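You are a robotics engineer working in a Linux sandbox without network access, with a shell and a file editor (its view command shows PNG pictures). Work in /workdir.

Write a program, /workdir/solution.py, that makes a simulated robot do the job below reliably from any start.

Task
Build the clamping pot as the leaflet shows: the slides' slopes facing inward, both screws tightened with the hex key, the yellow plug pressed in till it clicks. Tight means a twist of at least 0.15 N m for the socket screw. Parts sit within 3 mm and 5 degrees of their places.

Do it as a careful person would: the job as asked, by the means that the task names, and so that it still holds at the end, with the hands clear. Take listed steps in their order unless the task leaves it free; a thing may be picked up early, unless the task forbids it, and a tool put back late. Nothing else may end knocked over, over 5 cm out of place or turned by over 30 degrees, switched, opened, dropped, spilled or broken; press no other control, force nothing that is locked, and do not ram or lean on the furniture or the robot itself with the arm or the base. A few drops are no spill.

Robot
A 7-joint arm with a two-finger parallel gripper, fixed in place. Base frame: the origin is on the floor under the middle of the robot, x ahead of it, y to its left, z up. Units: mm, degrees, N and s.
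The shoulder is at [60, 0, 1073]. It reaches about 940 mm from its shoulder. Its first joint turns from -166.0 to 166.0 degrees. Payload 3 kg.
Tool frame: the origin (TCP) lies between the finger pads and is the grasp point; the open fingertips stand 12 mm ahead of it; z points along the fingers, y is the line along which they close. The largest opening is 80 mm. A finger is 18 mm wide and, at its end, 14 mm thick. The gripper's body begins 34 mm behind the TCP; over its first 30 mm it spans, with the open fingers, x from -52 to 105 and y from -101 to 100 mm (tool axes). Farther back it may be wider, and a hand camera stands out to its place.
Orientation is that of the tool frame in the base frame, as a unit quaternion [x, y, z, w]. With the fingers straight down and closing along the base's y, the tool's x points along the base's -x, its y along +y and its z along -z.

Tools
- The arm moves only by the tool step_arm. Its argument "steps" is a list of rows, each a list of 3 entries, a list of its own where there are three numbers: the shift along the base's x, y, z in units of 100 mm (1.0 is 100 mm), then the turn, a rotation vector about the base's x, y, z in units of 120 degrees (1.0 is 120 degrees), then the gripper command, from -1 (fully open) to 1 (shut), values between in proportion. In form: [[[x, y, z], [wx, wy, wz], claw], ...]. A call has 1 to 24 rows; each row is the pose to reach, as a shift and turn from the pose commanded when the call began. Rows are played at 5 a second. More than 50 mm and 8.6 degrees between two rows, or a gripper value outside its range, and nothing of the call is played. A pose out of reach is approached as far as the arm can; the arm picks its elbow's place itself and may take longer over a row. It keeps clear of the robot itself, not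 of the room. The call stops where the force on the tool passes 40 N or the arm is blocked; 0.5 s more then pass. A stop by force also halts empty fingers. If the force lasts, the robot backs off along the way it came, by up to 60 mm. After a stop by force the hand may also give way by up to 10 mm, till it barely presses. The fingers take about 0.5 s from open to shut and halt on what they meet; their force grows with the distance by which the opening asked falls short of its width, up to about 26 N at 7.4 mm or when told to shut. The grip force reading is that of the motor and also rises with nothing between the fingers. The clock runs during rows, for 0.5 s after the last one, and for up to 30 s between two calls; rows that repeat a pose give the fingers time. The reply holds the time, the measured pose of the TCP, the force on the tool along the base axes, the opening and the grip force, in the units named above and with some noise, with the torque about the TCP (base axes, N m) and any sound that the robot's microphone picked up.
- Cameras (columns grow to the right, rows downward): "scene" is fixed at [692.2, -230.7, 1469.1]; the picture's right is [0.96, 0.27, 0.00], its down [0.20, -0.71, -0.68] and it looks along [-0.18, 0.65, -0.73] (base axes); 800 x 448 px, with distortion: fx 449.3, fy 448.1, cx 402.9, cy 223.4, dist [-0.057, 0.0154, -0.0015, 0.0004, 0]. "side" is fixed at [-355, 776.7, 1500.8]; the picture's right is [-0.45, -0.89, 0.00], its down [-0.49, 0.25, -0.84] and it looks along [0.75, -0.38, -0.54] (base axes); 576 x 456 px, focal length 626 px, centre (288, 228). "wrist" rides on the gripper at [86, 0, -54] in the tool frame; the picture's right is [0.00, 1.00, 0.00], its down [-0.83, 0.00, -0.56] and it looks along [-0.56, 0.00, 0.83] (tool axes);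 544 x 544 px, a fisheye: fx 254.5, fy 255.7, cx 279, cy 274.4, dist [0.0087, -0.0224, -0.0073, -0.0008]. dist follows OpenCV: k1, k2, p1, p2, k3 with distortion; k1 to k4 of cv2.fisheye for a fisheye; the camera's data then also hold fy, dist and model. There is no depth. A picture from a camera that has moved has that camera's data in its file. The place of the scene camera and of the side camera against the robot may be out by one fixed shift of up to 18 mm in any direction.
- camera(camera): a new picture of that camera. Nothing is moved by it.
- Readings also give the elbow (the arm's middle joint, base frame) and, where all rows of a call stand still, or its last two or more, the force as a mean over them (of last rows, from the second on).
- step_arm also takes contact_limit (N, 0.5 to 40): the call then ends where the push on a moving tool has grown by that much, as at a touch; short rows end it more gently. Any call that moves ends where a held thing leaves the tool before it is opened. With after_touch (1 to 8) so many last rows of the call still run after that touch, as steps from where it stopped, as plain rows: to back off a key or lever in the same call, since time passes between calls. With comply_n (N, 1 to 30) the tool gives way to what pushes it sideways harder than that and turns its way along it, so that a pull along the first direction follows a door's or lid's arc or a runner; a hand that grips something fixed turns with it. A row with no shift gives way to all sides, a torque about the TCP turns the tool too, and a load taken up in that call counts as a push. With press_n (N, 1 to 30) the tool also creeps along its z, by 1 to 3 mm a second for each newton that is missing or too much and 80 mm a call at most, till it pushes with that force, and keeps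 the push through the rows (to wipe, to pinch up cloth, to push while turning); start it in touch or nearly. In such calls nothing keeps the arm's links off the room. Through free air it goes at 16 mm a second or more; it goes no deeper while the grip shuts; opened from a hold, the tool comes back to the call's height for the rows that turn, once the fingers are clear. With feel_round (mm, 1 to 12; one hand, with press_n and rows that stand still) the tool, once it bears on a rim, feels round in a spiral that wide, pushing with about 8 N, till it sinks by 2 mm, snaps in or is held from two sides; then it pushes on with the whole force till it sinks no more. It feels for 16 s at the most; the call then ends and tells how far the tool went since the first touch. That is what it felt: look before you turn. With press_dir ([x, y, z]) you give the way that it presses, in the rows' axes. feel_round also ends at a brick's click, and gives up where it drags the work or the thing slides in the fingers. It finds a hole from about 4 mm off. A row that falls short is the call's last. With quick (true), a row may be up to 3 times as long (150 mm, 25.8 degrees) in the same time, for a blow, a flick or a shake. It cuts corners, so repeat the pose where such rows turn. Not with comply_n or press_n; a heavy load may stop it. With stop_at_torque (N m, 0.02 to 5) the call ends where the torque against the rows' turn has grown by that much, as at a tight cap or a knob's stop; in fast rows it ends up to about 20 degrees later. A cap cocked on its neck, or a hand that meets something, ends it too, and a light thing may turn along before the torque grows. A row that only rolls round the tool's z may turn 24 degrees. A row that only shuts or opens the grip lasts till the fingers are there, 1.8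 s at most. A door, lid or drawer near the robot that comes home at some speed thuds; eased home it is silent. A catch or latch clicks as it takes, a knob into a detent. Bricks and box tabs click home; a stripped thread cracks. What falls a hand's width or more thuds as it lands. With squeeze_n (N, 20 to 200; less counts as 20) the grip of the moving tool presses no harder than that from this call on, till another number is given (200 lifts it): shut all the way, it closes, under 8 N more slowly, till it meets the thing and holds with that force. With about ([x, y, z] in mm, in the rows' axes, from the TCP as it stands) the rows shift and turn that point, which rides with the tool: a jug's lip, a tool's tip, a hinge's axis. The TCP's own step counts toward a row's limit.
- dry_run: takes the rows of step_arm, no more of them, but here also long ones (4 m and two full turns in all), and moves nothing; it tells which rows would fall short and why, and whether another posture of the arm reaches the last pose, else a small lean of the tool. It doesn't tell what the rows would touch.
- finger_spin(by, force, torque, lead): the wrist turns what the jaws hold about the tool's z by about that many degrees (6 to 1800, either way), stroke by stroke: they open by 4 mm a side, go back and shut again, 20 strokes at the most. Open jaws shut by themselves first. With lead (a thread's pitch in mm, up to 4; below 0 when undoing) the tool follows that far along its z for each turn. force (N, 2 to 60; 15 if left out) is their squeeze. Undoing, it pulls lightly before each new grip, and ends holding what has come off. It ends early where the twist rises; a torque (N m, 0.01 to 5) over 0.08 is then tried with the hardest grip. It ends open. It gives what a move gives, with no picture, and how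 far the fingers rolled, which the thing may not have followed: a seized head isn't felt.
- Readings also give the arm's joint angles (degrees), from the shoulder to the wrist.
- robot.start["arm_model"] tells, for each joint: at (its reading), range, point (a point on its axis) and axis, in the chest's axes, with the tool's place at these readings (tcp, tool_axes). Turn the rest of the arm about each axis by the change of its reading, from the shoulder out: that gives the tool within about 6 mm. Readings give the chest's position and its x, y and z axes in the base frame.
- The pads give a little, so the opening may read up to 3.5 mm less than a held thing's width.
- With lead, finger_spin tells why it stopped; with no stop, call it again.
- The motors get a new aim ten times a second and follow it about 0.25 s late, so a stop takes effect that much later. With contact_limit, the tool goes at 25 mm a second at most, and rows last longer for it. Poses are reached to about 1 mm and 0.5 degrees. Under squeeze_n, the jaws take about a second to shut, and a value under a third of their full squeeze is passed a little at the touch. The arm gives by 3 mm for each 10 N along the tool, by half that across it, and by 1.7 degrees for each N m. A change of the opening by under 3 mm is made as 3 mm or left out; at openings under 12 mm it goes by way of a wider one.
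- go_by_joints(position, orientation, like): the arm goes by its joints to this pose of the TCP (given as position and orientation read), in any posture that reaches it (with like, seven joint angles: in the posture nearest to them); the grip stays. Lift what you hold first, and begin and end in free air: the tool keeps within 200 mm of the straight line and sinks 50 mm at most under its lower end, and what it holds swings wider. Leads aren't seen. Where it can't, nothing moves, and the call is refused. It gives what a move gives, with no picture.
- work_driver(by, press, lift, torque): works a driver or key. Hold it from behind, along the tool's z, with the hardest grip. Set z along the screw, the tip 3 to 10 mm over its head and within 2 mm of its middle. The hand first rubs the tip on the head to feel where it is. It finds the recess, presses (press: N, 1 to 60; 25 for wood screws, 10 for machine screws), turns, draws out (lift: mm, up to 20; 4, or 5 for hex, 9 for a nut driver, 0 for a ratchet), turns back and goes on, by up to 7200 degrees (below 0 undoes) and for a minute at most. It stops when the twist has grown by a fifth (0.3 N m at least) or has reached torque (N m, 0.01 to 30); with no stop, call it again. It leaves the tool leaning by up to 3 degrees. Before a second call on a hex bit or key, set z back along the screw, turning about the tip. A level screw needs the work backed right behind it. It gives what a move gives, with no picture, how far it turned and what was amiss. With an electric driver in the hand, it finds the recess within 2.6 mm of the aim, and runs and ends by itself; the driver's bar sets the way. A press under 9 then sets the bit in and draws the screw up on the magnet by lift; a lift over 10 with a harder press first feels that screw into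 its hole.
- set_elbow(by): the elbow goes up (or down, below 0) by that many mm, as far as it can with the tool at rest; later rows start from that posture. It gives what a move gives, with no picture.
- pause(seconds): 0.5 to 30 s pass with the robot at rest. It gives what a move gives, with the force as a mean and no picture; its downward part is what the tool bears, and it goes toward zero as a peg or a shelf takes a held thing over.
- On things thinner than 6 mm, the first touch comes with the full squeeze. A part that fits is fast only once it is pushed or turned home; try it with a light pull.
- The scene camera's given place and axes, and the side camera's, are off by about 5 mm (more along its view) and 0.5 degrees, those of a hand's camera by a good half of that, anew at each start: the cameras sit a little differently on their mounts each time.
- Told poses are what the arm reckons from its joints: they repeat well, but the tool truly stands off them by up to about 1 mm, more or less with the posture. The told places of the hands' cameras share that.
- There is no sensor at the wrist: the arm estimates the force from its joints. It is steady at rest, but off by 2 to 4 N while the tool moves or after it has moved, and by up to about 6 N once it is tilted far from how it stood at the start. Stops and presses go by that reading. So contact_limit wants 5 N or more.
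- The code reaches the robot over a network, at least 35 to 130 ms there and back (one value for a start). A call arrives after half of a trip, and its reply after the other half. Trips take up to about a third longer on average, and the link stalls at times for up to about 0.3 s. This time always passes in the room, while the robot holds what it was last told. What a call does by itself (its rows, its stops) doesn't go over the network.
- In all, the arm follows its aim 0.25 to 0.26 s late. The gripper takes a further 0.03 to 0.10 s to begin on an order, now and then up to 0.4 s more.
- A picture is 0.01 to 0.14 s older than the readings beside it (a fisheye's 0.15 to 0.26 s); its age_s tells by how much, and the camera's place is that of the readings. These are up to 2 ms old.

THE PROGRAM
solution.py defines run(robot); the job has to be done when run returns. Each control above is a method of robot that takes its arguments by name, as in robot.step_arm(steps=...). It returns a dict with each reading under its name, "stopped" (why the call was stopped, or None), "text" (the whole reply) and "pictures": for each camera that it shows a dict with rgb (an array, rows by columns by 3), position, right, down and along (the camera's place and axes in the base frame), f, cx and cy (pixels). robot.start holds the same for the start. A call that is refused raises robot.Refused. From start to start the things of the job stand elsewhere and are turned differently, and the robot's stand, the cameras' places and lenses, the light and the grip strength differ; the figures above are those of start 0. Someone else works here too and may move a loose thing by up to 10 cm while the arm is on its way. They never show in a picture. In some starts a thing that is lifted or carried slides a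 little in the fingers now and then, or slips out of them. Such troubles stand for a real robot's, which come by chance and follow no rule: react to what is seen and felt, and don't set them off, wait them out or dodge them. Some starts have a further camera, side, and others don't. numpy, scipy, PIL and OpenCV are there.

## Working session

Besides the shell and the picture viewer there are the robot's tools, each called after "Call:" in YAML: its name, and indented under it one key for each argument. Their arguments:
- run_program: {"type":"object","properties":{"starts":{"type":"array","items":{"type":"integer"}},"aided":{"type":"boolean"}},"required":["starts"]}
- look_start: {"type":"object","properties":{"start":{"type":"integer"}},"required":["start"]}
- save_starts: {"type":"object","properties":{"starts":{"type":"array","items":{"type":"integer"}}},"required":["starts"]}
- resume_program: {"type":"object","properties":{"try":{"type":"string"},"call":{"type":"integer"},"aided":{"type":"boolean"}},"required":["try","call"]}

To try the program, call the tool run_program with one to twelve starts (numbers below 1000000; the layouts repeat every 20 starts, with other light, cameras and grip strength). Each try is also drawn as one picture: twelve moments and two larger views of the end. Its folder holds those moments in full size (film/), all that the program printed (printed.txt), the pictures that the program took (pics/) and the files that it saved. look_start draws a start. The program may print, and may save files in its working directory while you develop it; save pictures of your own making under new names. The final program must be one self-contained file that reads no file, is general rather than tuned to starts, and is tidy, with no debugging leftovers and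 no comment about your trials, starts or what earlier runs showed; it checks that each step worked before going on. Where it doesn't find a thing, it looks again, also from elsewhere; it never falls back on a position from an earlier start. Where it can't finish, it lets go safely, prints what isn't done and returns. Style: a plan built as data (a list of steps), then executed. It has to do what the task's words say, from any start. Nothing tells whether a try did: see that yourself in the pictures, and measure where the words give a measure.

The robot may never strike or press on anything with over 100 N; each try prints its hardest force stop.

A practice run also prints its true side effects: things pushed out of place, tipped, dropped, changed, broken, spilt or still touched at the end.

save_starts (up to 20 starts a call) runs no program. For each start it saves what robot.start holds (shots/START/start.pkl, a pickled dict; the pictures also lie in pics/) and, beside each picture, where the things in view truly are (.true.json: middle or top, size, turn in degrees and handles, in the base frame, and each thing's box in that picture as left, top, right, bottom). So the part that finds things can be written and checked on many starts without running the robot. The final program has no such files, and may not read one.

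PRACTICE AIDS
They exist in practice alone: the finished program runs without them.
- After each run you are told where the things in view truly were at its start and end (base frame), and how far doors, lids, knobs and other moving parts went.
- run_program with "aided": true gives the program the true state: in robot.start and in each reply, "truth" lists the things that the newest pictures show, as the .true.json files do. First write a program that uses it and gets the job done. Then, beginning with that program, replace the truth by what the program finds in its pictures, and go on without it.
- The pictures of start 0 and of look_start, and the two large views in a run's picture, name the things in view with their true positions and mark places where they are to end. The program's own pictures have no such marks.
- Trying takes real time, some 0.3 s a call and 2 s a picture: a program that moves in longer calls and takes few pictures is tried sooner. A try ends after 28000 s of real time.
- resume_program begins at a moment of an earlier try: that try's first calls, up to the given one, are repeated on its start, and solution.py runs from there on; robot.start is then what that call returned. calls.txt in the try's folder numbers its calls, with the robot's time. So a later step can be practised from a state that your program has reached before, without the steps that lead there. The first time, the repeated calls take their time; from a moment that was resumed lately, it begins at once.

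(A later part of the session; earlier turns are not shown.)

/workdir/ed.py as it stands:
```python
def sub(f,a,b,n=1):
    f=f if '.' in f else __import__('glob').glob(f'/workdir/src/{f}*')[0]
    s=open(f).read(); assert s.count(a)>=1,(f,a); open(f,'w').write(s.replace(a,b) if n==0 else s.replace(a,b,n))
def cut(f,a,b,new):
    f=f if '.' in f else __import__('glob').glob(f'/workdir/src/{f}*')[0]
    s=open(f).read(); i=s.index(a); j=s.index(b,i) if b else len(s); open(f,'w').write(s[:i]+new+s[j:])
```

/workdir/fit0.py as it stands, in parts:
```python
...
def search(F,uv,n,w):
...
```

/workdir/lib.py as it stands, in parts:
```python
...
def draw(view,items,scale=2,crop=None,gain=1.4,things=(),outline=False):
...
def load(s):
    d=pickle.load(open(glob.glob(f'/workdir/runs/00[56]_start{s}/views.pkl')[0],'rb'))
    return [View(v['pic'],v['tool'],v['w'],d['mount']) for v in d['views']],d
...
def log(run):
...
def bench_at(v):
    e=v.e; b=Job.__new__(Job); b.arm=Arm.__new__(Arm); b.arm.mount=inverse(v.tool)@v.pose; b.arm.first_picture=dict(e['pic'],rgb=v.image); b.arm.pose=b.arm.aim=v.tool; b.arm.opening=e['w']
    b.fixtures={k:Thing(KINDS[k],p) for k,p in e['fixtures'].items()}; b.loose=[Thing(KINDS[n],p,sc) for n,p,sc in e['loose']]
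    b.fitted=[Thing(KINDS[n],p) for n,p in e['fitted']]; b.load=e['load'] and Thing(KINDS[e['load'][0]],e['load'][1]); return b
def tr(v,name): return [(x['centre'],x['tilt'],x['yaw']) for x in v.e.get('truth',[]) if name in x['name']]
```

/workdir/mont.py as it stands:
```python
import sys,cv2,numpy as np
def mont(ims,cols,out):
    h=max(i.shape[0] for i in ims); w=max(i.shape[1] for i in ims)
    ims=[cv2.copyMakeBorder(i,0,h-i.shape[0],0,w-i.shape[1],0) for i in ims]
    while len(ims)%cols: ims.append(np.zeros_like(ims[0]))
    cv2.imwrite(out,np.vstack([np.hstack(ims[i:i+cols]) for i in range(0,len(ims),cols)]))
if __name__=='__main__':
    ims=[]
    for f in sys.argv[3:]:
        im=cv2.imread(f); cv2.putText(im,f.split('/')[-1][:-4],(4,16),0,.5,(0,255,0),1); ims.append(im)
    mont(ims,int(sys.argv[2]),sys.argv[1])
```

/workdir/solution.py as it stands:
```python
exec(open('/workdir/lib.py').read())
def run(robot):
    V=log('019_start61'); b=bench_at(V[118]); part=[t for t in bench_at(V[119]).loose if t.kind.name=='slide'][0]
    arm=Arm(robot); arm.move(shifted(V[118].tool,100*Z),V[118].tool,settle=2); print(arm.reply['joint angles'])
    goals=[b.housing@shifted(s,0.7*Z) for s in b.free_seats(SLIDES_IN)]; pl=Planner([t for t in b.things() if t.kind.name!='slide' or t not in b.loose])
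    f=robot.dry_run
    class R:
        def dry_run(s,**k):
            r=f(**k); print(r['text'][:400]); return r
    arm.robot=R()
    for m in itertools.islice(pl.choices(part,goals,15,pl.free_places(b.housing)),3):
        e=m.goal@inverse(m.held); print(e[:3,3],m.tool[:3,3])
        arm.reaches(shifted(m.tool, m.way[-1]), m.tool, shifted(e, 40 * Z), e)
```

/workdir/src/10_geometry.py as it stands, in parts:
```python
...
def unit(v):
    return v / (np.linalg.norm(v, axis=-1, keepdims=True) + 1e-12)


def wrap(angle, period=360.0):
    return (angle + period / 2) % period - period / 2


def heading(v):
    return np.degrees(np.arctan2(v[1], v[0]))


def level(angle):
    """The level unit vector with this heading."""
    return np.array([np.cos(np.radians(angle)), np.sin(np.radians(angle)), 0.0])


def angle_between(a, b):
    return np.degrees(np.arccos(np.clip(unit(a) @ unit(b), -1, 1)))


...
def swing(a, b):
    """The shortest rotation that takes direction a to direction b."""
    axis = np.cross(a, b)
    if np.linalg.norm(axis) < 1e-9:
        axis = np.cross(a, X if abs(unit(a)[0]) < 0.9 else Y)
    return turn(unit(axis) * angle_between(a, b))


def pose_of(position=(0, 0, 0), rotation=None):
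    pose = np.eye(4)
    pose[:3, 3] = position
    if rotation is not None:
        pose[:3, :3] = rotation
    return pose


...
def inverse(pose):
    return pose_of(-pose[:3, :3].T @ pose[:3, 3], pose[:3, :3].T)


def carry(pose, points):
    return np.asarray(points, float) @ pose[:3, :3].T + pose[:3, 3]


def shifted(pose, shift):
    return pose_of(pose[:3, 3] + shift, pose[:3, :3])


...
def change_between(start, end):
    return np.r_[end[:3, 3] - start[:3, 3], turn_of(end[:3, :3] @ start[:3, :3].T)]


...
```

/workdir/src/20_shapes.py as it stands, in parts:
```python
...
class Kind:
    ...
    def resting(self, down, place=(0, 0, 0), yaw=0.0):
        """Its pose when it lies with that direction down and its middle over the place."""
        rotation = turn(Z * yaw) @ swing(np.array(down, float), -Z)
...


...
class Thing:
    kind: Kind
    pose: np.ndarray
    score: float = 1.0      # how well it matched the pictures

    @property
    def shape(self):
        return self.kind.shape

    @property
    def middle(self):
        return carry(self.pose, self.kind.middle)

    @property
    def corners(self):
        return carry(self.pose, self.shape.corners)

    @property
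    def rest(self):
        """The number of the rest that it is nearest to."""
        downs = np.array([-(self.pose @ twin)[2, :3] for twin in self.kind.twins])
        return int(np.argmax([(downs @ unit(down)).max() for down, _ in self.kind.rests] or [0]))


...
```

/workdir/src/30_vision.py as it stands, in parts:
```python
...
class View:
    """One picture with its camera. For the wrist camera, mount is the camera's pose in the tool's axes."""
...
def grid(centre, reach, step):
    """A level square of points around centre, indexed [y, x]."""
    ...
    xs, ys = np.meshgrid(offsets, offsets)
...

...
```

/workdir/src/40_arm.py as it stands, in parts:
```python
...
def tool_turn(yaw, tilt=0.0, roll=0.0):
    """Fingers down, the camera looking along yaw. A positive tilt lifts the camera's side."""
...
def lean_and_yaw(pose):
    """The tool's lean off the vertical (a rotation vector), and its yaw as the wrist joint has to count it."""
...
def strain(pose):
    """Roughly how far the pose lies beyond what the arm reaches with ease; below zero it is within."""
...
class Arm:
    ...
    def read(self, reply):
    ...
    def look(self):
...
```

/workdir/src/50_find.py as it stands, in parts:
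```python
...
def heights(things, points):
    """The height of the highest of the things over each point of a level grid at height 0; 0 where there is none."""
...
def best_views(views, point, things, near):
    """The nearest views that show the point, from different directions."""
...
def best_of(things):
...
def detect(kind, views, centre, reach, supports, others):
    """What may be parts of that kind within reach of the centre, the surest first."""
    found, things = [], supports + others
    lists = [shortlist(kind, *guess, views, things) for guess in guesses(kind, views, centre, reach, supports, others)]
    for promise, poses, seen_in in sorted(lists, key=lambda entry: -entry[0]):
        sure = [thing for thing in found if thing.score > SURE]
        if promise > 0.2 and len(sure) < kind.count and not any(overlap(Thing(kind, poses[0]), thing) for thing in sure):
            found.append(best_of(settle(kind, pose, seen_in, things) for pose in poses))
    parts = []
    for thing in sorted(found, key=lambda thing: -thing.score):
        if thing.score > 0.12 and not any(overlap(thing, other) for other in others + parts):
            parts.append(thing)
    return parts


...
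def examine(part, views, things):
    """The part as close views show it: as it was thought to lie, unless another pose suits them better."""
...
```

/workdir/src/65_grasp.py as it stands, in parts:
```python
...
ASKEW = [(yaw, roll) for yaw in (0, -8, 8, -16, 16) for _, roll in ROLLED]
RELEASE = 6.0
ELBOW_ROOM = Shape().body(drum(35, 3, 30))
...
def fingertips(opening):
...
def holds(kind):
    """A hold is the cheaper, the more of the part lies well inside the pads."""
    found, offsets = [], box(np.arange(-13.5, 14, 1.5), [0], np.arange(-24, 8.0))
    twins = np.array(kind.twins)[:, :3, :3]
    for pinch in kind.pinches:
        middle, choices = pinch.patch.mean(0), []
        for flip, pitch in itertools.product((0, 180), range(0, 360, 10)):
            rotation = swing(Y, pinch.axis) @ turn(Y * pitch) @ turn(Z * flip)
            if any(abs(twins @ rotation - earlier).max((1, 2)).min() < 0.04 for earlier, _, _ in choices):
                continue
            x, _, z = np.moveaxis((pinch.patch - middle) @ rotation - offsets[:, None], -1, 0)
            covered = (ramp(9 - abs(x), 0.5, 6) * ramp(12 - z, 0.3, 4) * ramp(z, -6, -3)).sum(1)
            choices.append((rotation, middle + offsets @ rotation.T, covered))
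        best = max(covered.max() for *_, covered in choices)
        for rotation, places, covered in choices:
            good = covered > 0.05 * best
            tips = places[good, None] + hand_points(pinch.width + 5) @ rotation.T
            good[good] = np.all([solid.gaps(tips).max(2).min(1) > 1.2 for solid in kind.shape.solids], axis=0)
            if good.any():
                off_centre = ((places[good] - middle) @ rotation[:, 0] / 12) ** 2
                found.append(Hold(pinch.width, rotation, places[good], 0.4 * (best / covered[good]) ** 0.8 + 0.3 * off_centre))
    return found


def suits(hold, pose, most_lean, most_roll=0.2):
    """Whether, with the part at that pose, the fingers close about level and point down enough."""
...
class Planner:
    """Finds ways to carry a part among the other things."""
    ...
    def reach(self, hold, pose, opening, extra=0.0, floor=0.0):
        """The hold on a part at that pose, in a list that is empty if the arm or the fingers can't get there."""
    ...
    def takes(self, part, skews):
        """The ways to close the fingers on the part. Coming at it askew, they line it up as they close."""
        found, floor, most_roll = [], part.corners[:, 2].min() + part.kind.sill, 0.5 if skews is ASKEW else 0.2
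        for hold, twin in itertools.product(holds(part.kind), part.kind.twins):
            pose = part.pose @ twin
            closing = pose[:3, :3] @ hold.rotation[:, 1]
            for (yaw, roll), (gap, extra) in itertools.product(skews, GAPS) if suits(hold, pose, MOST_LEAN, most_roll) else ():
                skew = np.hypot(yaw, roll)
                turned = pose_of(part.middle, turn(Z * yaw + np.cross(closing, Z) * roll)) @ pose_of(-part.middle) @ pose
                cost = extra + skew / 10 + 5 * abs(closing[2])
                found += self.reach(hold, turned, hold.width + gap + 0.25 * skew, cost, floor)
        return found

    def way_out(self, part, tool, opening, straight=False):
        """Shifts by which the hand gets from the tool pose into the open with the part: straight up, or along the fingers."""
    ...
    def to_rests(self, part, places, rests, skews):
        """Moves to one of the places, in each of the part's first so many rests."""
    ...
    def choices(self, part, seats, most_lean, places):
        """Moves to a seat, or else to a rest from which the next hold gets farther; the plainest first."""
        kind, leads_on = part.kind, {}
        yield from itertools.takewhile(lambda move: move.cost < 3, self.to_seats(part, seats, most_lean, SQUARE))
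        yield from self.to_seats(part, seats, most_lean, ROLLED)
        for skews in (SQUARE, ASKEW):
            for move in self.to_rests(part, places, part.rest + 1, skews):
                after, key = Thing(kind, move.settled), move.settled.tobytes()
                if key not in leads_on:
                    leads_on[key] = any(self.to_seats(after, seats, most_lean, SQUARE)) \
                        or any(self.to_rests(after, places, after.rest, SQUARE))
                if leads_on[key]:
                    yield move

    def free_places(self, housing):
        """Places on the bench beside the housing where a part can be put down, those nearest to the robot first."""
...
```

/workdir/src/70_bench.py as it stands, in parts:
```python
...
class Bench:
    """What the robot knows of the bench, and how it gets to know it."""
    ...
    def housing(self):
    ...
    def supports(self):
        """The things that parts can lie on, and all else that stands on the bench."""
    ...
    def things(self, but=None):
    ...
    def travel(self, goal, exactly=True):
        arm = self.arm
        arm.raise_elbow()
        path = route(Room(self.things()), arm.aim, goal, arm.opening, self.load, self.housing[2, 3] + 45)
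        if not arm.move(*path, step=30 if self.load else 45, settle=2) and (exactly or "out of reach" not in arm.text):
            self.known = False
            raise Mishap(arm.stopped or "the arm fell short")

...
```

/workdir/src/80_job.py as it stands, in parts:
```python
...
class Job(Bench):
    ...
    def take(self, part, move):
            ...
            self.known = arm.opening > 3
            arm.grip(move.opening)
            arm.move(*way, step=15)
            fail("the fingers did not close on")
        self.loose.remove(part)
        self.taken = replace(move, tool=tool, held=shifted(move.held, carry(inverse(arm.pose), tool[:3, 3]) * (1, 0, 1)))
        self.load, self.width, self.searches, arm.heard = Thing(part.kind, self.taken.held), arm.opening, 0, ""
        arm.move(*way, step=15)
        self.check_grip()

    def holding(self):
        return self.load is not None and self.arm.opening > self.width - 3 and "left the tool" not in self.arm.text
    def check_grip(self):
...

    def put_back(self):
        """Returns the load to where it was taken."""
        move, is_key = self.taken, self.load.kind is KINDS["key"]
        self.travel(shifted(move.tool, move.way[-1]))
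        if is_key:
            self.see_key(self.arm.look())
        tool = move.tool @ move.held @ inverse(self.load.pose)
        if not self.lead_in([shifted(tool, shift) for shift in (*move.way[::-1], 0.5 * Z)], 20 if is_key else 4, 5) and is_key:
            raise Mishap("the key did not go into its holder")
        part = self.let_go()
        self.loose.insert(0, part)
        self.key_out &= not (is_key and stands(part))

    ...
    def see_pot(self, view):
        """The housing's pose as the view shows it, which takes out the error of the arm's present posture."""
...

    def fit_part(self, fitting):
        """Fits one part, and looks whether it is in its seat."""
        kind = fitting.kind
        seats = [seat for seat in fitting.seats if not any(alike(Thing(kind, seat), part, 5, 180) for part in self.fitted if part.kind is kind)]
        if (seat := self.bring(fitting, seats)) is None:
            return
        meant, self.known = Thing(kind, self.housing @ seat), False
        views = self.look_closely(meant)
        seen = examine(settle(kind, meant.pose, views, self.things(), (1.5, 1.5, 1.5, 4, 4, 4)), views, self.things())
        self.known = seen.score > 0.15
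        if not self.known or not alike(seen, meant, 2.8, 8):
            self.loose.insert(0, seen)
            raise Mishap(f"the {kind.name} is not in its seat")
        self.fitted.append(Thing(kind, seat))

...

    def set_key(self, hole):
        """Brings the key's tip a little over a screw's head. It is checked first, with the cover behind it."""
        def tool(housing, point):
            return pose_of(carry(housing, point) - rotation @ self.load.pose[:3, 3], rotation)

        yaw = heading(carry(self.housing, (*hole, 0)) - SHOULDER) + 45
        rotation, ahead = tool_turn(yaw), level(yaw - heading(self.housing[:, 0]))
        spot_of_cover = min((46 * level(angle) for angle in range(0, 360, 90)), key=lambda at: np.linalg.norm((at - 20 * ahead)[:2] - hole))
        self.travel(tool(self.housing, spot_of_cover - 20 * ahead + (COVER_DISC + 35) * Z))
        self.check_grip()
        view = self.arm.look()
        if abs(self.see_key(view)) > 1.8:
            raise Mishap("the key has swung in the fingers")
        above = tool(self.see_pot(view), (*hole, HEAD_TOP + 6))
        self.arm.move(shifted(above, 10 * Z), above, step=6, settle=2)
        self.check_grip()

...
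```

View /tmp/a.png

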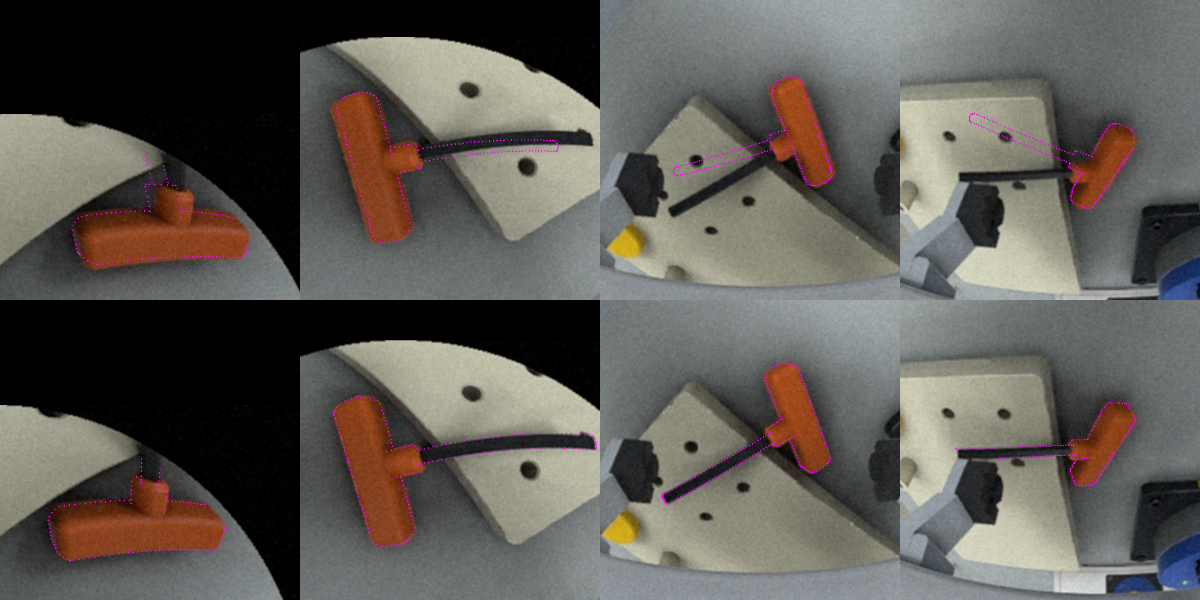

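```bash
cd /workdir && python - <<'E'
exec(open('ed.py').read())
cut('80',"    def set_key(self, hole):","        self.check_grip()\n        view = self.arm.look()\n        if abs(self.see_key","""    def set_key(self, hole):
        \"\"\"Brings the key's tip a little over a screw's head. It is checked first, with bare cover behind it.\"\"\"
        def tool(tip, yaw):
            return pose_of(tip - tool_turn(yaw) @ self.load.pose[:3, 3], tool_turn(yaw))

        yaw = heading(self.housing[:3, 3] - SHOULDER) + 45
        square = yaw + wrap(heading(self.housing[:, 0]) - yaw, 90)
        self.travel(tool(self.housing[:3, 3] + 26 * level(square) + (COVER_DISC + 35) * Z, square))
""")
sub('80',"above = tool(self.see_pot(view), (*hole, HEAD_TOP + 6))","above = tool(carry(self.see_pot(view), (*hole, HEAD_TOP + 6)), yaw)")
E
cat > /tmp/t2.py <<'E'
exec(open('/workdir/lib.py').read())
V=log('019_start63')
print(len(V), tr(V[140],'pin'))
b=bench_at(V[135]); b.views=V[131:153]; b.loose=[t for t in b.loose if t.kind.name!='pin']
t0=time.time(); K=KINDS['pin']
f=detect(K,b.views,b.housing[:3,3],420,*b.supports())
print([(t.middle,round(t.score,2),t.rest) for t in f],time.time()-t0)
ims=[]
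for k in f[:2]:
  vs=best_views(b.views,k.middle,b.things(),400)
  k2=examine(k,vs,b.things()); print(k2.middle,k2.score,k2.pose[:3,2],time.time()-t0)
  ims.append(np.hstack(([cv2.resize(draw(v,[(PIN,k2.pose)],scale=4,crop=(k2.middle,40)),(240,240)) for v in vs]+[np.zeros((240,240,3),np.uint8)]*4)[:4]))
  pl=Planner(b.things()); seats=[shifted(b.housing@s,.5*Z) for s in PINS_IN.seats]
  for hop in range(3):
    m=next(pl.choices(k2,seats,55,pl.free_places(b.housing)),None)
    print(m and (lean_and_yaw(m.tool),lean_and_yaw(m.goal@inverse(m.held)),m.width,m.held[:3,3],m.cost),time.time()-t0)
    if not m or m.settled is None: break
    k2=Thing(K,m.settled)
cv2.imwrite('/tmp/a.png',np.vstack(ims))
E
python /tmp/t2.py
```

```text
373 [([510.0, 413.0, 744.0], 90, -140.0), ([594.0, 420.0, 744.0], 90, 174.0)]
[(array([509.92, 411.77, 755.67]), np.float64(0.44), 1), (array([509.04, 411.32, 743.43]), np.float64(0.44), 1), (array([593.93, 419.35, 743.39]), np.float64(0.4), 1), (array([795.65, 491.32, 743.02]), np.float64(0.33), 1), (array([527.3 , 296.53, 761.39]), np.float64(0.32), 0), (array([555.2 , 268.75, 761.41]), np.float64(0.26), 0), (array([565.17, 678.96, 743.44]), np.float64(0.24), 1), (array([188.66, 489.09, 755.18]), np.float64(0.22), 0), (array([771.5 , 458.04, 754.1 ]), np.float64(0.21), 0), (array([557.7 , 506.99, 799.09]), np.float64(0.2), 0), (array([607.02, 544.42, 766.4 ]), np.float64(0.19), 0), (array([802.05, 225.48, 754.  ]), np.float64(0.19), 0), (array([493.11, 509.12, 799.07]), np.float64(0.17), 0), (array([303.45, 310.18, 743.82]), np.float64(0.15), 1), (array([505.  ,  98.95, 754.5 ]), np.float64(0.14), 0)] 4.468904972076416
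[509.92 411.77 755.67] 0.4424920213235991 [-0.71  0.7   0.01] 4.87165904045105
None 25.852652549743652
[509.04 411.32 743.43] 0.4410815785523417 [-0.63  0.78  0.  ] 26.265548944473267
None 44.397454500198364
```

View /tmp/a.png

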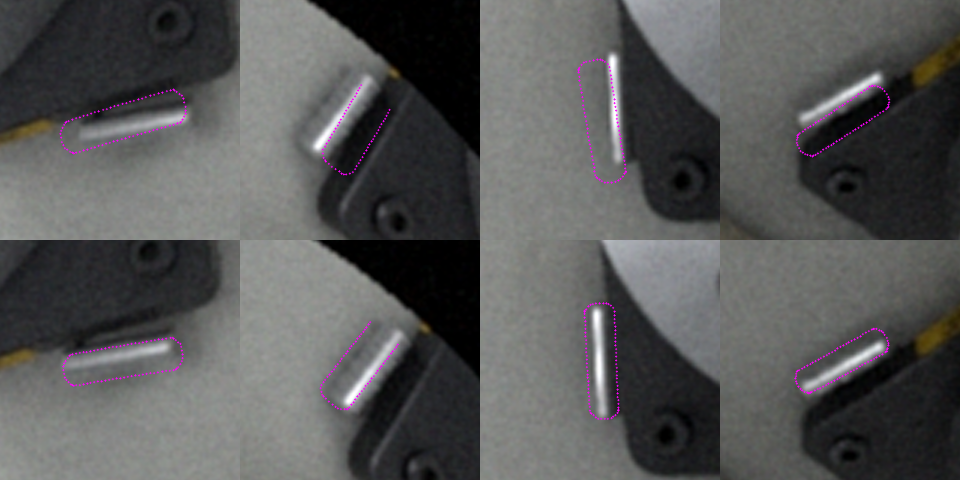

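```bash
cd /workdir && cat > /tmp/t3.py <<'E'
exec(open('/workdir/lib.py').read())
V=log('019_start63')
b=bench_at(V[135]); b.loose=[t for t in b.loose if t.kind.name!='pin']; K=KINDS['pin']
k=Thing(K,pose_of([509.04,411.32,744]-15*unit(np.array([-.63,.78,0])),swing(Z,np.array([-.63,.78,0]))))
print(carry(inverse(b.housing),k.middle),b.housing[:3,:3].T@k.pose[:3,2],[(t.kind.name,t.middle.round()) for t in b.things() if np.linalg.norm(t.middle-k.middle)<170])
print([(h.width,len(h.places)) for h in holds(K)])
pl=Planner(b.things()); T=pl.takes(k,SQUARE)
print(len(T),collections.Counter((t.hold.width,t.opening) for t in T))
for t in T[:12]:
    c=t.costs+t.hold.costs; g=pose_of(t.hold.places[c.argmin()],t.hold.rotation); print(t.hold.width,c.min(),lean_and_yaw(t.pose@g)[0],pl.way_out(Thing(K,t.pose),t.pose@g,t.opening))
places=pl.free_places(b.housing); print(places)
ms=list(itertools.islice(pl.to_rests(k,places,2,SQUARE),50)); print(len(ms))
for xy,yaw in (((594,420),84),(places[0][:2],0),(places[0][:2],45),(places[0][:2],90),(places[0][:2],135)):
  k=Thing(K,K.resting(X,np.r_[xy,740],yaw)); seats=[shifted(b.housing@s,.5*Z) for s in PINS_IN.seats]
  m=next(pl.choices(k,seats,55,places),None)
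  print(m and (lean_and_yaw(m.tool)[0],lean_and_yaw(m.goal@inverse(m.held))[0],m.width,m.held[:3,3],m.cost,m.settled is None))
E
python /tmp/t3.py
```

```text
[ 57.23 -83.15 -40.06] [-0.99  0.1  -0.  ] [('bench', array([528., 511., 725.])), ('housing', array([528., 511., 762.])), ('tray', array([643., 339., 764.])), ('bush', array([528., 511., 787.])), ('slide', array([546., 529., 785.])), ('slide', array([509., 492., 785.])), ('slide', array([509., 529., 785.])), ('slide', array([546., 492., 785.])), ('spring', array([562., 544., 785.])), ('spring', array([494., 477., 785.])), ('spring', array([494., 544., 785.])), ('spring', array([561., 477., 784.]))]
[(8, 329), (8, 334), (8, 344), (8, 357), (8, 371), (8, 362), (8, 351), (8, 345), (8, 336), (8, 323), (8, 336), (8, 345), (8, 351), (8, 362), (8, 371), (8, 357), (8, 344), (8, 334), (30, 234), (30, 235), (30, 235)]
20 Counter({(30, np.float64(42.0)): 10, (30, np.float64(36.0)): 10})
30 4.2388747126707855 [ 5.61 -6.95  0.  ] [array([ 0.,  0., 40.])]
30 3.7388747126707855 [ 5.61 -6.95  0.  ] [array([ 0.,  0., 40.])]
30 4.811985251767677 [ 5.61 -6.95  0.  ] [array([ 0.,  0., 40.])]
30 4.311985251767677 [ 5.61 -6.95  0.  ] [array([ 0.,  0., 40.])]
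30 2.9762263184720945 [-3.82  4.72  0.  ] None
30 3.4762263184720945 [-3.82  4.72  0.  ] None
30 3.564716546707698 [-3.82  4.72  0.  ] None
30 4.064716546707698 [-3.82  4.72  0.  ] None
30 5.158907158174176 [  8.75 -10.83   0.  ] [array([ 0.,  0., 40.])]
30 5.658907158174176 [  8.75 -10.83   0.  ] [array([ 0.,  0., 40.])]
30 2.9269963964351726 [-0.67  0.83  0.  ] None
30 2.5732848656428757 [-0.67  0.83  0.  ] None
[array([447.04, 389.98, 739.56]), array([407.04, 429.99, 739.56])]
50
None
None
None
None
None
```

```bash
cd /workdir && cat > /tmp/t3.py <<'E'
exec(open('/workdir/lib.py').read())
V=log('019_start63')
b=bench_at(V[135]); b.loose=[t for t in b.loose if t.kind.name!='pin']; K=KINDS['pin']
pl=Planner(b.things()); places=pl.free_places(b.housing)
k=Thing(K,K.resting(X,places[0],45))
T=pl.takes(k,SQUARE)
best={}
for t in T:
    c=t.costs+t.hold.costs; g=pose_of(t.hold.places[c.argmin()],t.hold.rotation); tool=t.pose@g
    key=(t.hold.width,round(np.degrees(np.arcsin(tool[2,0]))))
    if c.min()<best.get(key,(99,))[0]: best[key]=(c.min(),t.hold.costs[c.argmin()],tool[2,3]-places[0][2],inverse(g)[:3,3])
for key in sorted(best): print(key,best[key])
E
python /tmp/t3.py
```

```text
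(8, -20) (np.float64(3.4997900022625785), np.float64(2.7906941177147364), np.float64(15.19945257103609), array([14.1 ,  0.  ,  6.87]))
(8, -10) (np.float64(1.6362583577178502), np.float64(1.2605128520967988), np.float64(14.235081871739453), array([11.77,  0.  ,  8.4 ]))
(8, 0) (np.float64(0.9364851941113279), np.float64(0.6718661630012981), np.float64(12.923141121616254), array([15., -0.,  9.]))
(8, 10) (np.float64(1.6362296002767773), np.float64(1.260512852096799), np.float64(14.2350818717548), array([17.77,  0.  , 13.6 ]))
(8, 20) (np.float64(3.499732858258951), np.float64(2.7906941177147377), np.float64(15.19945257104905), array([14.1 ,  0.  , 17.13]))
(30, -15) (np.float64(1.9114629925575142), np.float64(1.1426196740798344), np.float64(14.936553778467783), array([  1.5, -15. ,  11. ]))
(30, -10) (np.float64(1.68075081213329), np.float64(1.2547751507020954), np.float64(14.235081871767761), array([ -3., -15.,  11.]))
(30, -5) (np.float64(1.3588789138997073), np.float64(0.820118583346236), np.float64(13.623620874308813), array([ -3., -15.,  10.]))
(30, 0) (np.float64(3.2737549952875744), np.float64(2.2665707102132813), np.float64(15.92314112163433), array([ -3., -15.,  12.]))
(30, 5) (np.float64(1.8591312987500324), np.float64(0.8270384394271498), np.float64(13.623620874308699), array([  3., -15.,  10.]))
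(30, 10) (np.float64(2.090297387008497), np.float64(1.259520395747618), np.float64(14.235081871767761), array([  3., -15.,  11.]))
(30, 15) (np.float64(2.2282346139308444), np.float64(1.1426196740798342), np.float64(14.936553778467783), array([ -1.5, -15. ,  11. ]))
(30, 20) (np.float64(2.255656998911672), np.float64(1.2547751507020954), np.float64(15.285820380256268), array([ -3., -15.,  11.]))
(30, 25) (np.float64(2.6074261181780995), np.float64(1.4336398589105521), np.float64(15.521928562444941), array([ -6., -15.,  10.]))
(30, 30) (np.float64(2.9589095045400944), np.float64(1.5185047665121887), np.float64(15.699420563263061), array([ -4.5, -15. ,  11. ]))
(30, 35) (np.float64(3.979040280708783), np.float64(2.1828345553818664), np.float64(16.37527222691938), array([ -6., -15.,  11.]))
(30, 40) (np.float64(4.378854220945248), np.float64(2.1710100440582085), np.float64(16.206355654062236), array([ -6., -15.,  11.]))
(30, 45) (np.float64(4.857353211169871), np.float64(2.18207200896347), np.float64(15.943956401805508), array([ -6., -15.,  11.]))
(30, 50) (np.float64(5.149526341327418), np.float64(1.9503106899516085), np.float64(15.453562932205386), array([ -7.5, -15. ,   9. ]))
```

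```bash
cd /workdir && python - <<'E'
exec(open('ed.py').read())
sub('65',"good = covered > 0.05 * best","good = covered > 0.02 * best")
E
python /tmp/t3.py | grep '^(8'; grep -n "" runs/019_start63/calls.txt | sed -n '395,440p' | cut -c1-110; python - <<'E'
exec(open('/workdir/lib.py').read())
V=log('019_start63')
for i,e in enumerate(V.raw):
    if 118<i<175 and (e['tag']!=V.raw[i-1]['tag']): print(i,e['tag'],e['load'] and e['load'][0],[n for n,_,_ in e['loose']])
print(sorted(glob.glob('/workdir/runs/019_start63/pics/*_wrist.png'))[128:135])
E
```

```text
(8, -20) (np.float64(3.4997900022625785), np.float64(2.7906941177147364), np.float64(15.19945257103609), array([14.1 ,  0.  ,  6.87]))
(8, -10) (np.float64(1.6362583577178502), np.float64(1.2605128520967988), np.float64(14.235081871739453), array([11.77,  0.  ,  8.4 ]))
(8, 0) (np.float64(0.9364851941113279), np.float64(0.6718661630012981), np.float64(12.923141121616254), array([15., -0.,  9.]))
(8, 10) (np.float64(1.6362296002767773), np.float64(1.260512852096799), np.float64(14.2350818717548), array([17.77,  0.  , 13.6 ]))
(8, 20) (np.float64(3.499732858258951), np.float64(2.7906941177147377), np.float64(15.19945257104905), array([14.1 ,  0.  , 17.13]))
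(8, 30) (np.float64(6.060239359106599), np.float64(4.595654344939389), np.float64(15.699420563242029), array([ 8.49,  0.  , 18.5 ]))
395:395 724.2 s step_arm
396:396 729.3 s step_arm
397:397 729.4 s camera
398:398 734.4 s step_arm
399:399 735.6 s step_arm
400:400 737.0 s step_arm
401:401 739.4 s step_arm
402:402 739.5 s camera
403:403 740.8 s step_arm
404:404 744.6 s step_arm
405:405 745.6 s step_arm
406:406 747.0 s step_arm
407:407 748.4 s step_arm
408:408 753.7 s step_arm
409:409 753.8 s camera
410:410 756.2 s step_arm
411:411 756.3 s camera
412:412 759.7 s step_arm
413:413 759.8 s camera
414:414 761.8 s step_arm
415:415 761.9 s camera
416:416 762.9 s set_elbow
417:417 766.0 s step_arm
418:418 766.0 s camera
419:419 771.5 s step_arm
420:420 771.6 s camera
421:421 776.0 s step_arm
422:422 776.1 s camera
423:423 779.1 s step_arm
424:424 779.2 s camera
425:425 782.2 s step_arm
426:426 782.3 s camera
427:427 784.3 s dry_run
428:428 785.8 s step_arm
429:429 786.9 s set_elbow
430:430 790.6 s step_arm
431:431 790.7 s camera
432:432 795.5 s step_arm
433:433 796.7 s step_arm
434:434 798.1 s step_arm
435:435 800.4 s step_arm
436:436 801.4 s step_arm
437:437 802.9 s step_arm
438:438 804.9 s step_arm
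439:439 805.0 s camera
440:440 807.4 s step_arm
123 take/g/fit_one/<lambda>/persist None ['cover', 'key', 'plug', 'screw', 'screw', 'pin']
124 look_from/look_at/look_closely/confirm/g None ['pin', 'cover', 'key', 'plug', 'screw', 'screw']
127 take/g/fit_one/<lambda>/persist None ['pin', 'cover', 'key', 'plug', 'screw', 'screw']
128 look_from/look_at/look_closely/confirm/g None ['pin', 'cover', 'key', 'plug', 'screw', 'screw']
131 look_from/look_at/scan/survey/g None ['cover', 'key', 'plug', 'screw', 'screw']
153 look_from/look_at/look_closely/confirm/g None ['cover', 'key', 'plug', 'screw', 'screw', 'pin']
156 look_from/look_at/scan/survey/g None ['cover', 'key', 'plug', 'screw', 'screw']
['/workdir/runs/019_start63/pics/402_wrist.png', '/workdir/runs/019_start63/pics/405_wrist.png', '/workdir/runs/019_start63/pics/407_wrist.png', '/workdir/runs/019_start63/pics/409_wrist.png', '/workdir/runs/019_start63/pics/411_wrist.png', '/workdir/runs/019_start63/pics/415_wrist.png', '/workdir/runs/019_start63/pics/420_wrist.png']
```

```bash
cd /workdir && cat >> /tmp/t3.py <<'E'
for h in holds(K)[:18]:
  for tw in K.twins:
    pose=k.pose@tw
    if suits(h,pose,57,0.05):
        tool=pose@pose_of(h.places[h.costs.argmin()],h.rotation)
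        low=(carry(pose,h.places)[:,None]+fingertips(20)@tool[:3,:3].T)[...,2].min(1)-places[0][2]
        print('L',round(np.degrees(np.arcsin(tool[2,0]))),round(strain(tool)),low.max().round(2),h.costs[low.argmax()].round(1),len(pl.reach(h,pose,20)))
E
python /tmp/t3.py | grep '^L' | sort -k2 -n | awk '{printf "%s | ", $0}'
```

```text
L -50 -15 1.22 9.3 0 | L -50 63 1.22 9.3 0 | L -40 -15 1.23 8.8 0 | L -40 33 1.23 8.8 0 | L -30 -15 1.44 9.0 0 | L -30 2 1.44 9.0 0 | L -20 -15 1.87 8.9 0 | L -20 -30 1.87 8.9 1 | L -10 -15 2.47 9.1 0 | L -10 -63 2.47 9.1 1 | L 0 -15 2.92 3.6 1 | L 0 -95 2.92 3.6 1 | L 10 -105 2.47 9.1 1 | L 10 -15 2.47 9.1 1 | L 20 -105 1.87 8.9 1 | L 20 -15 1.87 8.9 1 | L 30 -105 1.44 9.0 1 | L 30 2 1.44 9.0 0 | L 40 -79 1.23 8.8 0 | L 40 33 1.23 8.8 0 | L 50 -40 1.22 9.3 0 | L 50 63 1.22 9.3 0 | 
```

```bash
cd /workdir && cat > /tmp/t3.py <<'E'
exec(open('/workdir/lib.py').read())
V=log('019_start63')
b=bench_at(V[135]); b.loose=[t for t in b.loose if t.kind.name!='pin']; K=KINDS['pin']
pl=Planner(b.things()); places=pl.free_places(b.housing)
for xy,yaw in (((509,411.3),129),((594,420),84),(places[0][:2],0),(places[0][:2],45),(places[0][:2],90),(places[0][:2],135)):
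  k=Thing(K,K.resting(X,np.r_[xy,739.6],yaw)); seats=[shifted(b.housing@s,.5*Z) for s in PINS_IN.seats]; t0=time.time()
  for hop in range(3):
    m=next(pl.choices(k,seats,55,places),None)
    print(hop,m and (lean_and_yaw(m.tool)[0].round(),lean_and_yaw(m.goal@inverse(m.held))[0].round(),m.width,carry(m.held,15*Z),round(m.cost,1),m.settled is None),round(time.time()-t0))
    if not m or m.settled is None: break
    k=Thing(K,m.settled)
E
python /tmp/t3.py
```

```text
0 (array([ 3., -4.,  0.]), array([ 5., -0.,  0.]), 30, array([-6.,  0., 11.]), np.float64(3.2), False) 2
1 (array([  0., -50.,   0.]), array([ 10., -39.,   0.]), 8, array([ 0.,  0., 18.]), np.float64(11.3), True) 4
0 None 8
0 (array([  0., -40.,   0.]), array([ 13., -48.,   0.]), 8, array([ 3.,  0., 18.]), np.float64(11.2), True) 1
0 (array([-0., -0.,  0.]), array([-0., -0.,  0.]), 8, array([ 0., -0.,  9.]), np.float64(1.0), False) 4
1 (array([  0., -50.,   0.]), array([ 10., -39.,   0.]), 8, array([ 0.,  0., 18.]), np.float64(11.3), True) 5
0 (array([ 0., -0.,  0.]), array([-0., -0.,  0.]), 8, array([ 0., -0.,  9.]), np.float64(1.0), False) 4
1 (array([  0., -50.,   0.]), array([ 10., -39.,   0.]), 8, array([ 0.,  0., 18.]), np.float64(11.3), True) 6
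0 (array([ 0., -0.,  0.]), array([ 0., -0.,  0.]), 30, array([0., 0., 9.]), np.float64(0.8), False) 3
1 (array([  0., -40.,   0.]), array([ 13., -48.,   0.]), 8, array([ 3.,  0., 18.]), np.float64(11.2), True) 4
```

```bash
cd /workdir && cat > devrun.py <<'E'
# dev wrapper: logs key numbers to dev.txt and view data to log.pkl; solution.py = exec of this file
exec(open('/workdir/lib.py').read())
import traceback,builtins
LOG=[]; _run=run; T0=time.time(); J=[None]; OUT=open('dev.txt','w'); TR=[]; NC=[0]
def P(*a): builtins.print(f'[{J[0].arm.reply["t"]:.0f} c{NC[0]} #{len(LOG)}]',*a,flush=True,file=OUT)
def print(*a):
    P('>>',*a)
    if not a[0].startswith('Done'): builtins.print(*a)
def r1(x): return np.round(x,1).tolist()
def tru(t):
    c=[x for x in TR if t.kind.name in x['name']]
    return min(c,key=lambda x:np.linalg.norm(x['centre']-t.middle)) if c else None
def _look(a):
    r=a.robot.camera(camera='wrist'); p=r['pictures']['wrist']; j=J[0]
    fr=sys._getframe(1); names=[]
    while fr and len(names)<6:
        if fr.f_code.co_name!='g': names.append(fr.f_code.co_name)
        fr=fr.f_back
    TR[:]=r.get('truth') or []
    if j.load and TR:
        t=Thing(j.load.kind,a.pose@j.load.pose); x=tru(t)
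        if x: P('  held',t.kind.name,'true-believed(tool)',r1((np.array(x['centre'])-t.middle)@a.pose[:3,:3]),'tilt',x['tilt'],'%.0f'%angle_between(t.pose[:3,2],Z),'w',a.opening)
    LOG.append(dict(truth=list(TR),pic={k:v for k,v in p.items() if k!='rgb'},tool=a.pose,w=a.opening,tag='/'.join(names),call=NC[0],load=j.load and (j.load.kind.name,j.load.pose),
        fixtures={k:t.pose for k,t in j.fixtures.items()},loose=[(t.kind.name,t.pose,t.score) for t in j.loose],fitted=[(t.kind.name,t.pose) for t in j.fitted]))
    return View(p,a.pose,a.opening,a.mount)
Arm.look=_look
def wrap_(cls,name,after):
    f=getattr(cls,name)
    def g(self,*a,**k):
        r=f(self,*a,**k); after(self,r,*a); return r
    setattr(cls,name,g)
    for s in PLAN:
        if s.action is f: s.action=g
_init=Bench.__init__
def init(self,robot): _init(self,robot); J[0]=self
Bench.__init__=init
def inH(p): return carry(inverse(J[0].housing),p)
def tl(p): return '%.0f/%.0f'%(np.degrees(np.arcsin(p[2,0])),np.degrees(np.arcsin(p[2,1])))
wrap_(Bench,'survey',lambda j,r:P('survey',len(j.fixtures),' '.join(f'{t.kind.name[:3]}{t.rest}:{t.score*100:.0f}' for t in j.loose)))
wrap_(Bench,'confirm',lambda j,r,p:P('confirm',p.kind.name,r1(p.middle),r.rest,'%.2f'%r.score,r1(r.middle-p.middle),'lean %.0f'%angle_between(r.pose[:3,2],Z),tru(r) and r1(tru(r)['centre']-r.middle)))
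wrap_(Job,'choose',lambda j,r,*a:P('move',tl(r[1].tool),'->',tl(r[1].goal@inverse(r[1].held)),'w',r[1].width,r1(r[1].opening),'cost %.1f'%r[1].cost,'stage' if r[1].settled is not None else '', 'ways',len(r[1].way)))
wrap_(Job,'take',lambda j,r,p,m:P('took w',j.width,j.arm.opening,r1(j.load.pose[:3,3]-m.held[:3,3])))
wrap_(Job,'see_key',lambda j,r,v:P('  key swing',r1(r)))
wrap_(Job,'put_back',lambda j,r:P('put back'))
_settle=settle
def settle(kind,pose,views,things,spread=FLAT):
    r=_settle(kind,pose,views,things,spread); n=sys._getframe(1).f_code.co_name
    if n in('take','fit_part'):
        c=change_between(pose,r.pose); c[:3]=r.middle-carry(pose,kind.middle); R=J[0].arm.pose[:3,:3] if n=='take' else J[0].housing[:3,:3]
        P('  ',n,kind.name,'%.2f'%r.score,r1(c[:3]@R),np.round(c[3:]@R).tolist(),n!='take' and tru(r) and ('true',r1((tru(r)['centre']-carry(pose,kind.middle))@R),tru(r)['tilt']))
    return r
_examine=examine
def examine(part,views,things):
    r=_examine(part,views,things)
    if r is not part: P('   examine: other pose %.2f>%.2f'%(r.score,part.score),r1(r.middle-part.middle),'lean %.0f'%angle_between(r.pose[:3,2],Z))
    return r
_fit=fit
def fit(shape,pose,views,*a,**k):
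    r=_fit(shape,pose,views,*a,**k); n=sys._getframe(1).f_code.co_name
    if n=='see_pot': P('  ',n,'%.2f'%r[1],r1(change_between(pose,r[0])))
    return r
_read=Arm.read
def read(a,reply):
    _read(a,reply)
    if 'turned' in a.text: open('driver.txt','a').write(a.text+'\n----\n')
    if J[0] and sys._getframe(1).f_code.co_name=='raise_elbow': P('  elbow',reply['joint angles'])
    elif J[0] and (a.stopped or re.search('heard|out of reach|turned|first touch',a.text)):
        j=J[0]; P('  STOP',(a.stopped or '')[:60],'|',' '.join(l[:120] for l in a.text.split('\n') if re.search('heard|out of reach|turned|first touch|amiss|recess|slip',l)),'F',r1(a.force),'w',a.opening,'at',r1(inH((a.pose@j.load.pose if j.load else a.pose)[:3,3])) if j.fixtures else '')
Arm.read=read
_let=Job.let_go
def let_go(j):
    p=j.arm.pose@j.load.pose; P('let go at',r1(inH(p[:3,3])),'F',r1(j.arm.force),'w',j.arm.opening); return _let(j)
Job.let_go=let_go
class Counted:
    def __init__(s,r): s.r=r; s.start=r.start; s.Refused=r.Refused
    def __getattr__(s,n):
        f=getattr(s.r,n)
        def call(**k): NC[0]+=1; return f(**k)
        return call
def run(robot):
    try: _run(Counted(robot))
    except BaseException: P(traceback.format_exc()); raise
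    finally:
        P('END cpu %.0f wall %.0f'%(time.process_time(),time.time()-T0))
        pickle.dump(dict(views=LOG,mount=J[0].arm.mount),open('log.pkl','wb'))
E
python - <<'E'
exec(open('/workdir/ed.py').read())
sub('50',"""            found.append(best_of(settle(kind, pose, seen_in, things) for pose in poses))
""","""            part = best_of(settle(kind, pose, seen_in, things) for pose in poses)
            floats = part.corners[:, 2].min() > heights(supports, grid(part.middle * (1, 1, 0), 3, 3)).max() + 3
            found.append(replace(part, score=part.score * (0.7 if floats else 1)))
""")
E
echo "exec(open('/workdir/devrun.py').read())" > solution.py; python -c "exec(open('/workdir/devrun.py').read())"; rm -f dev.txt; python /tmp/t2.py 2>&1 | cut -c1-420 | head -8; free -m
```

```text
373 [([510.0, 413.0, 744.0], 90, -140.0), ([594.0, 420.0, 744.0], 90, 174.0)]
[(array([509.04, 411.32, 743.43]), np.float64(0.44), 1), (array([593.93, 419.35, 743.39]), np.float64(0.4), 1), (array([795.65, 491.32, 743.02]), np.float64(0.33), 1), (array([527.3 , 296.53, 761.39]), np.float64(0.32), 0), (array([509.92, 411.77, 755.67]), np.float64(0.31), 1), (array([555.2 , 268.75, 761.41]), np.float64(0.26), 0), (array([565.17, 678.96, 743.44]), np.float64(0.24), 1), (array([188.66, 489.09, 755.
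[509.04 411.32 743.43] 0.4410815785523417 [-0.63  0.78  0.  ] 4.538374185562134
((array([ 3.21, -3.83,  0.  ]), np.float64(38.89521540260918), np.float64(42.61112123709714)), (array([ 5., -0.,  0.]), np.float64(90.00000000002342), np.float64(49.38993299795872)), 30, array([ -6., -15.,  11.]), np.float64(3.2041855247011153)) 7.245907783508301
((array([  0., -50.,   0.]), np.float64(179.99994656270331), np.float64(68.15465465112239)), (array([ 10.3 , -38.55,   0.  ]), np.float64(14.8935249494333), np.float64(59.33795232154469)), 8, array([ 9.64,  0.  , 29.49]), np.float64(11.30886688884252)) 8.54190731048584
[593.93 419.35 743.39] 0.40254503445170264 [0.09 1.   0.  ] 8.935813903808594
None 17.55869174003601
               total        used        free      shared  buff/cache   available
Mem:            3984         351        3301          13         561        3632
Swap:              0           0           0
```

```bash
cd /workdir && cat > /tmp/t3.py <<'E'
exec(open('/workdir/lib.py').read())
V=log('019_start63')
b=bench_at(V[135]); b.loose=[t for t in b.loose if t.kind.name!='pin']; K=KINDS['pin']
pl=Planner(b.things()); places=pl.free_places(b.housing)
k=Thing(K,K.resting(X,np.r_[594,420,739.6],84))
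vs=best_views(V[131:153],k.middle,b.things(),400)
cv2.imwrite('/tmp/a.png',np.hstack([cv2.resize(draw(v,[(PIN,k.pose)],scale=2,crop=(k.middle,110)),(300,300)) for v in vs]))
for sk in (SQUARE,ASKEW):
  T=pl.takes(k,sk); print(len(T),collections.Counter((t.hold.width,t.opening) for t in T))
  for t in sorted(T,key=lambda t:(t.costs+t.hold.costs).min())[:8]:
    c=t.costs+t.hold.costs; g=pose_of(t.hold.places[c.argmin()],t.hold.rotation); print(t.hold.width,c.min().round(1),lean_and_yaw(t.pose@g)[0],pl.way_out(Thing(K,t.pose),t.pose@g,t.opening))
E
python /tmp/t3.py
```

```text
0 Counter()
0 Counter()
```

View /tmp/a.png

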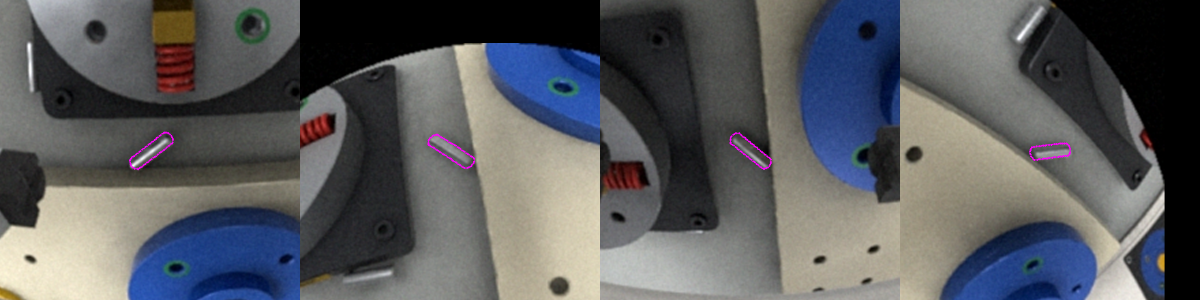

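```bash
cd /workdir && python - <<'E'
exec(open('/workdir/ed.py').read())
sub('65',"RELEASE = 6.0","CROSSWISE = [(side * yaw, 0) for yaw in (24, 32, 40, 48) for side in (-1, 1)]\nRELEASE = 6.0")
sub('65',"0.5 if skews is ASKEW else 0.2","0.5 if skews in (ASKEW, CROSSWISE) else 0.2")
sub('65',"hold.width + gap + 0.25 * skew","hold.width + gap + max(0.25 * skew, 0.45 * abs(yaw) - 3)")
sub('65',"for skews in (SQUARE, ASKEW):","for skews in (SQUARE, ASKEW, CROSSWISE):")
E
cat > /tmp/t3.py <<'E'
exec(open('/workdir/lib.py').read())
from multiprocessing import Pool
V=log('019_start63')
b=bench_at(V[135]); b.loose=[t for t in b.loose if t.kind.name!='pin']; K=KINDS['pin']
pl=Planner(b.things()); places=pl.free_places(b.housing)
def one(a):
  xy,yaw=a; out=f'{xy} {yaw}: '
  k=Thing(K,K.resting(X,np.r_[xy,739.6],yaw)); seats=[shifted(b.housing@s,.5*Z) for s in PINS_IN.seats]; t0=time.time()
  for hop in range(3):
    m=next(pl.choices(k,seats,55,places),None)
    out+=str(m and (lean_and_yaw(m.tool)[0].round().tolist(),m.width,round(m.opening),round(float(m.cost),1),round(time.time()-t0)))
    if not m or m.settled is None: break
    k=Thing(K,m.settled)
  return out
with Pool(2) as p:
  for l in p.imap(one,[((594,420),84),((590,425),84),((590,425),45),((590,425),20),((590,425),135),((597,417),45),((582,433),45)]): print(l)
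E
python /tmp/t3.py
```

```text
(594, 420) 84: ([0.0, -0.0, 0.0], 30, 57, 5.0, 12)([0.0, -40.0, 0.0], 8, 20, 11.2, 13)
(590, 425) 84: ([-3.0, -4.0, 0.0], 30, 53, 4.5, 12)([0.0, -40.0, 0.0], 8, 20, 11.2, 13)
(590, 425) 45: ([-4.0, -4.0, 0.0], 30, 42, 1.1, 2)([0.0, -40.0, 0.0], 8, 20, 11.2, 3)
(590, 425) 20: ([0.0, -0.0, 0.0], 30, 46, 2.6, 11)([0.0, -40.0, 0.0], 8, 20, 11.2, 12)
(590, 425) 135: ([7.0, 7.0, 0.0], 8, 20, 2.0, 3)([0.0, -40.0, 0.0], 8, 20, 11.2, 4)
(597, 417) 45: ([4.0, 4.0, 0.0], 30, 42, 1.9, 2)([0.0, -40.0, 0.0], 8, 20, 11.2, 3)
(582, 433) 45: ([-4.0, -4.0, 0.0], 30, 42, 1.7, 2)([0.0, -40.0, 0.0], 8, 20, 11.2, 3)
```

```bash
cd /workdir; cat solution.py
```

```text
exec(open('/workdir/devrun.py').read())
```

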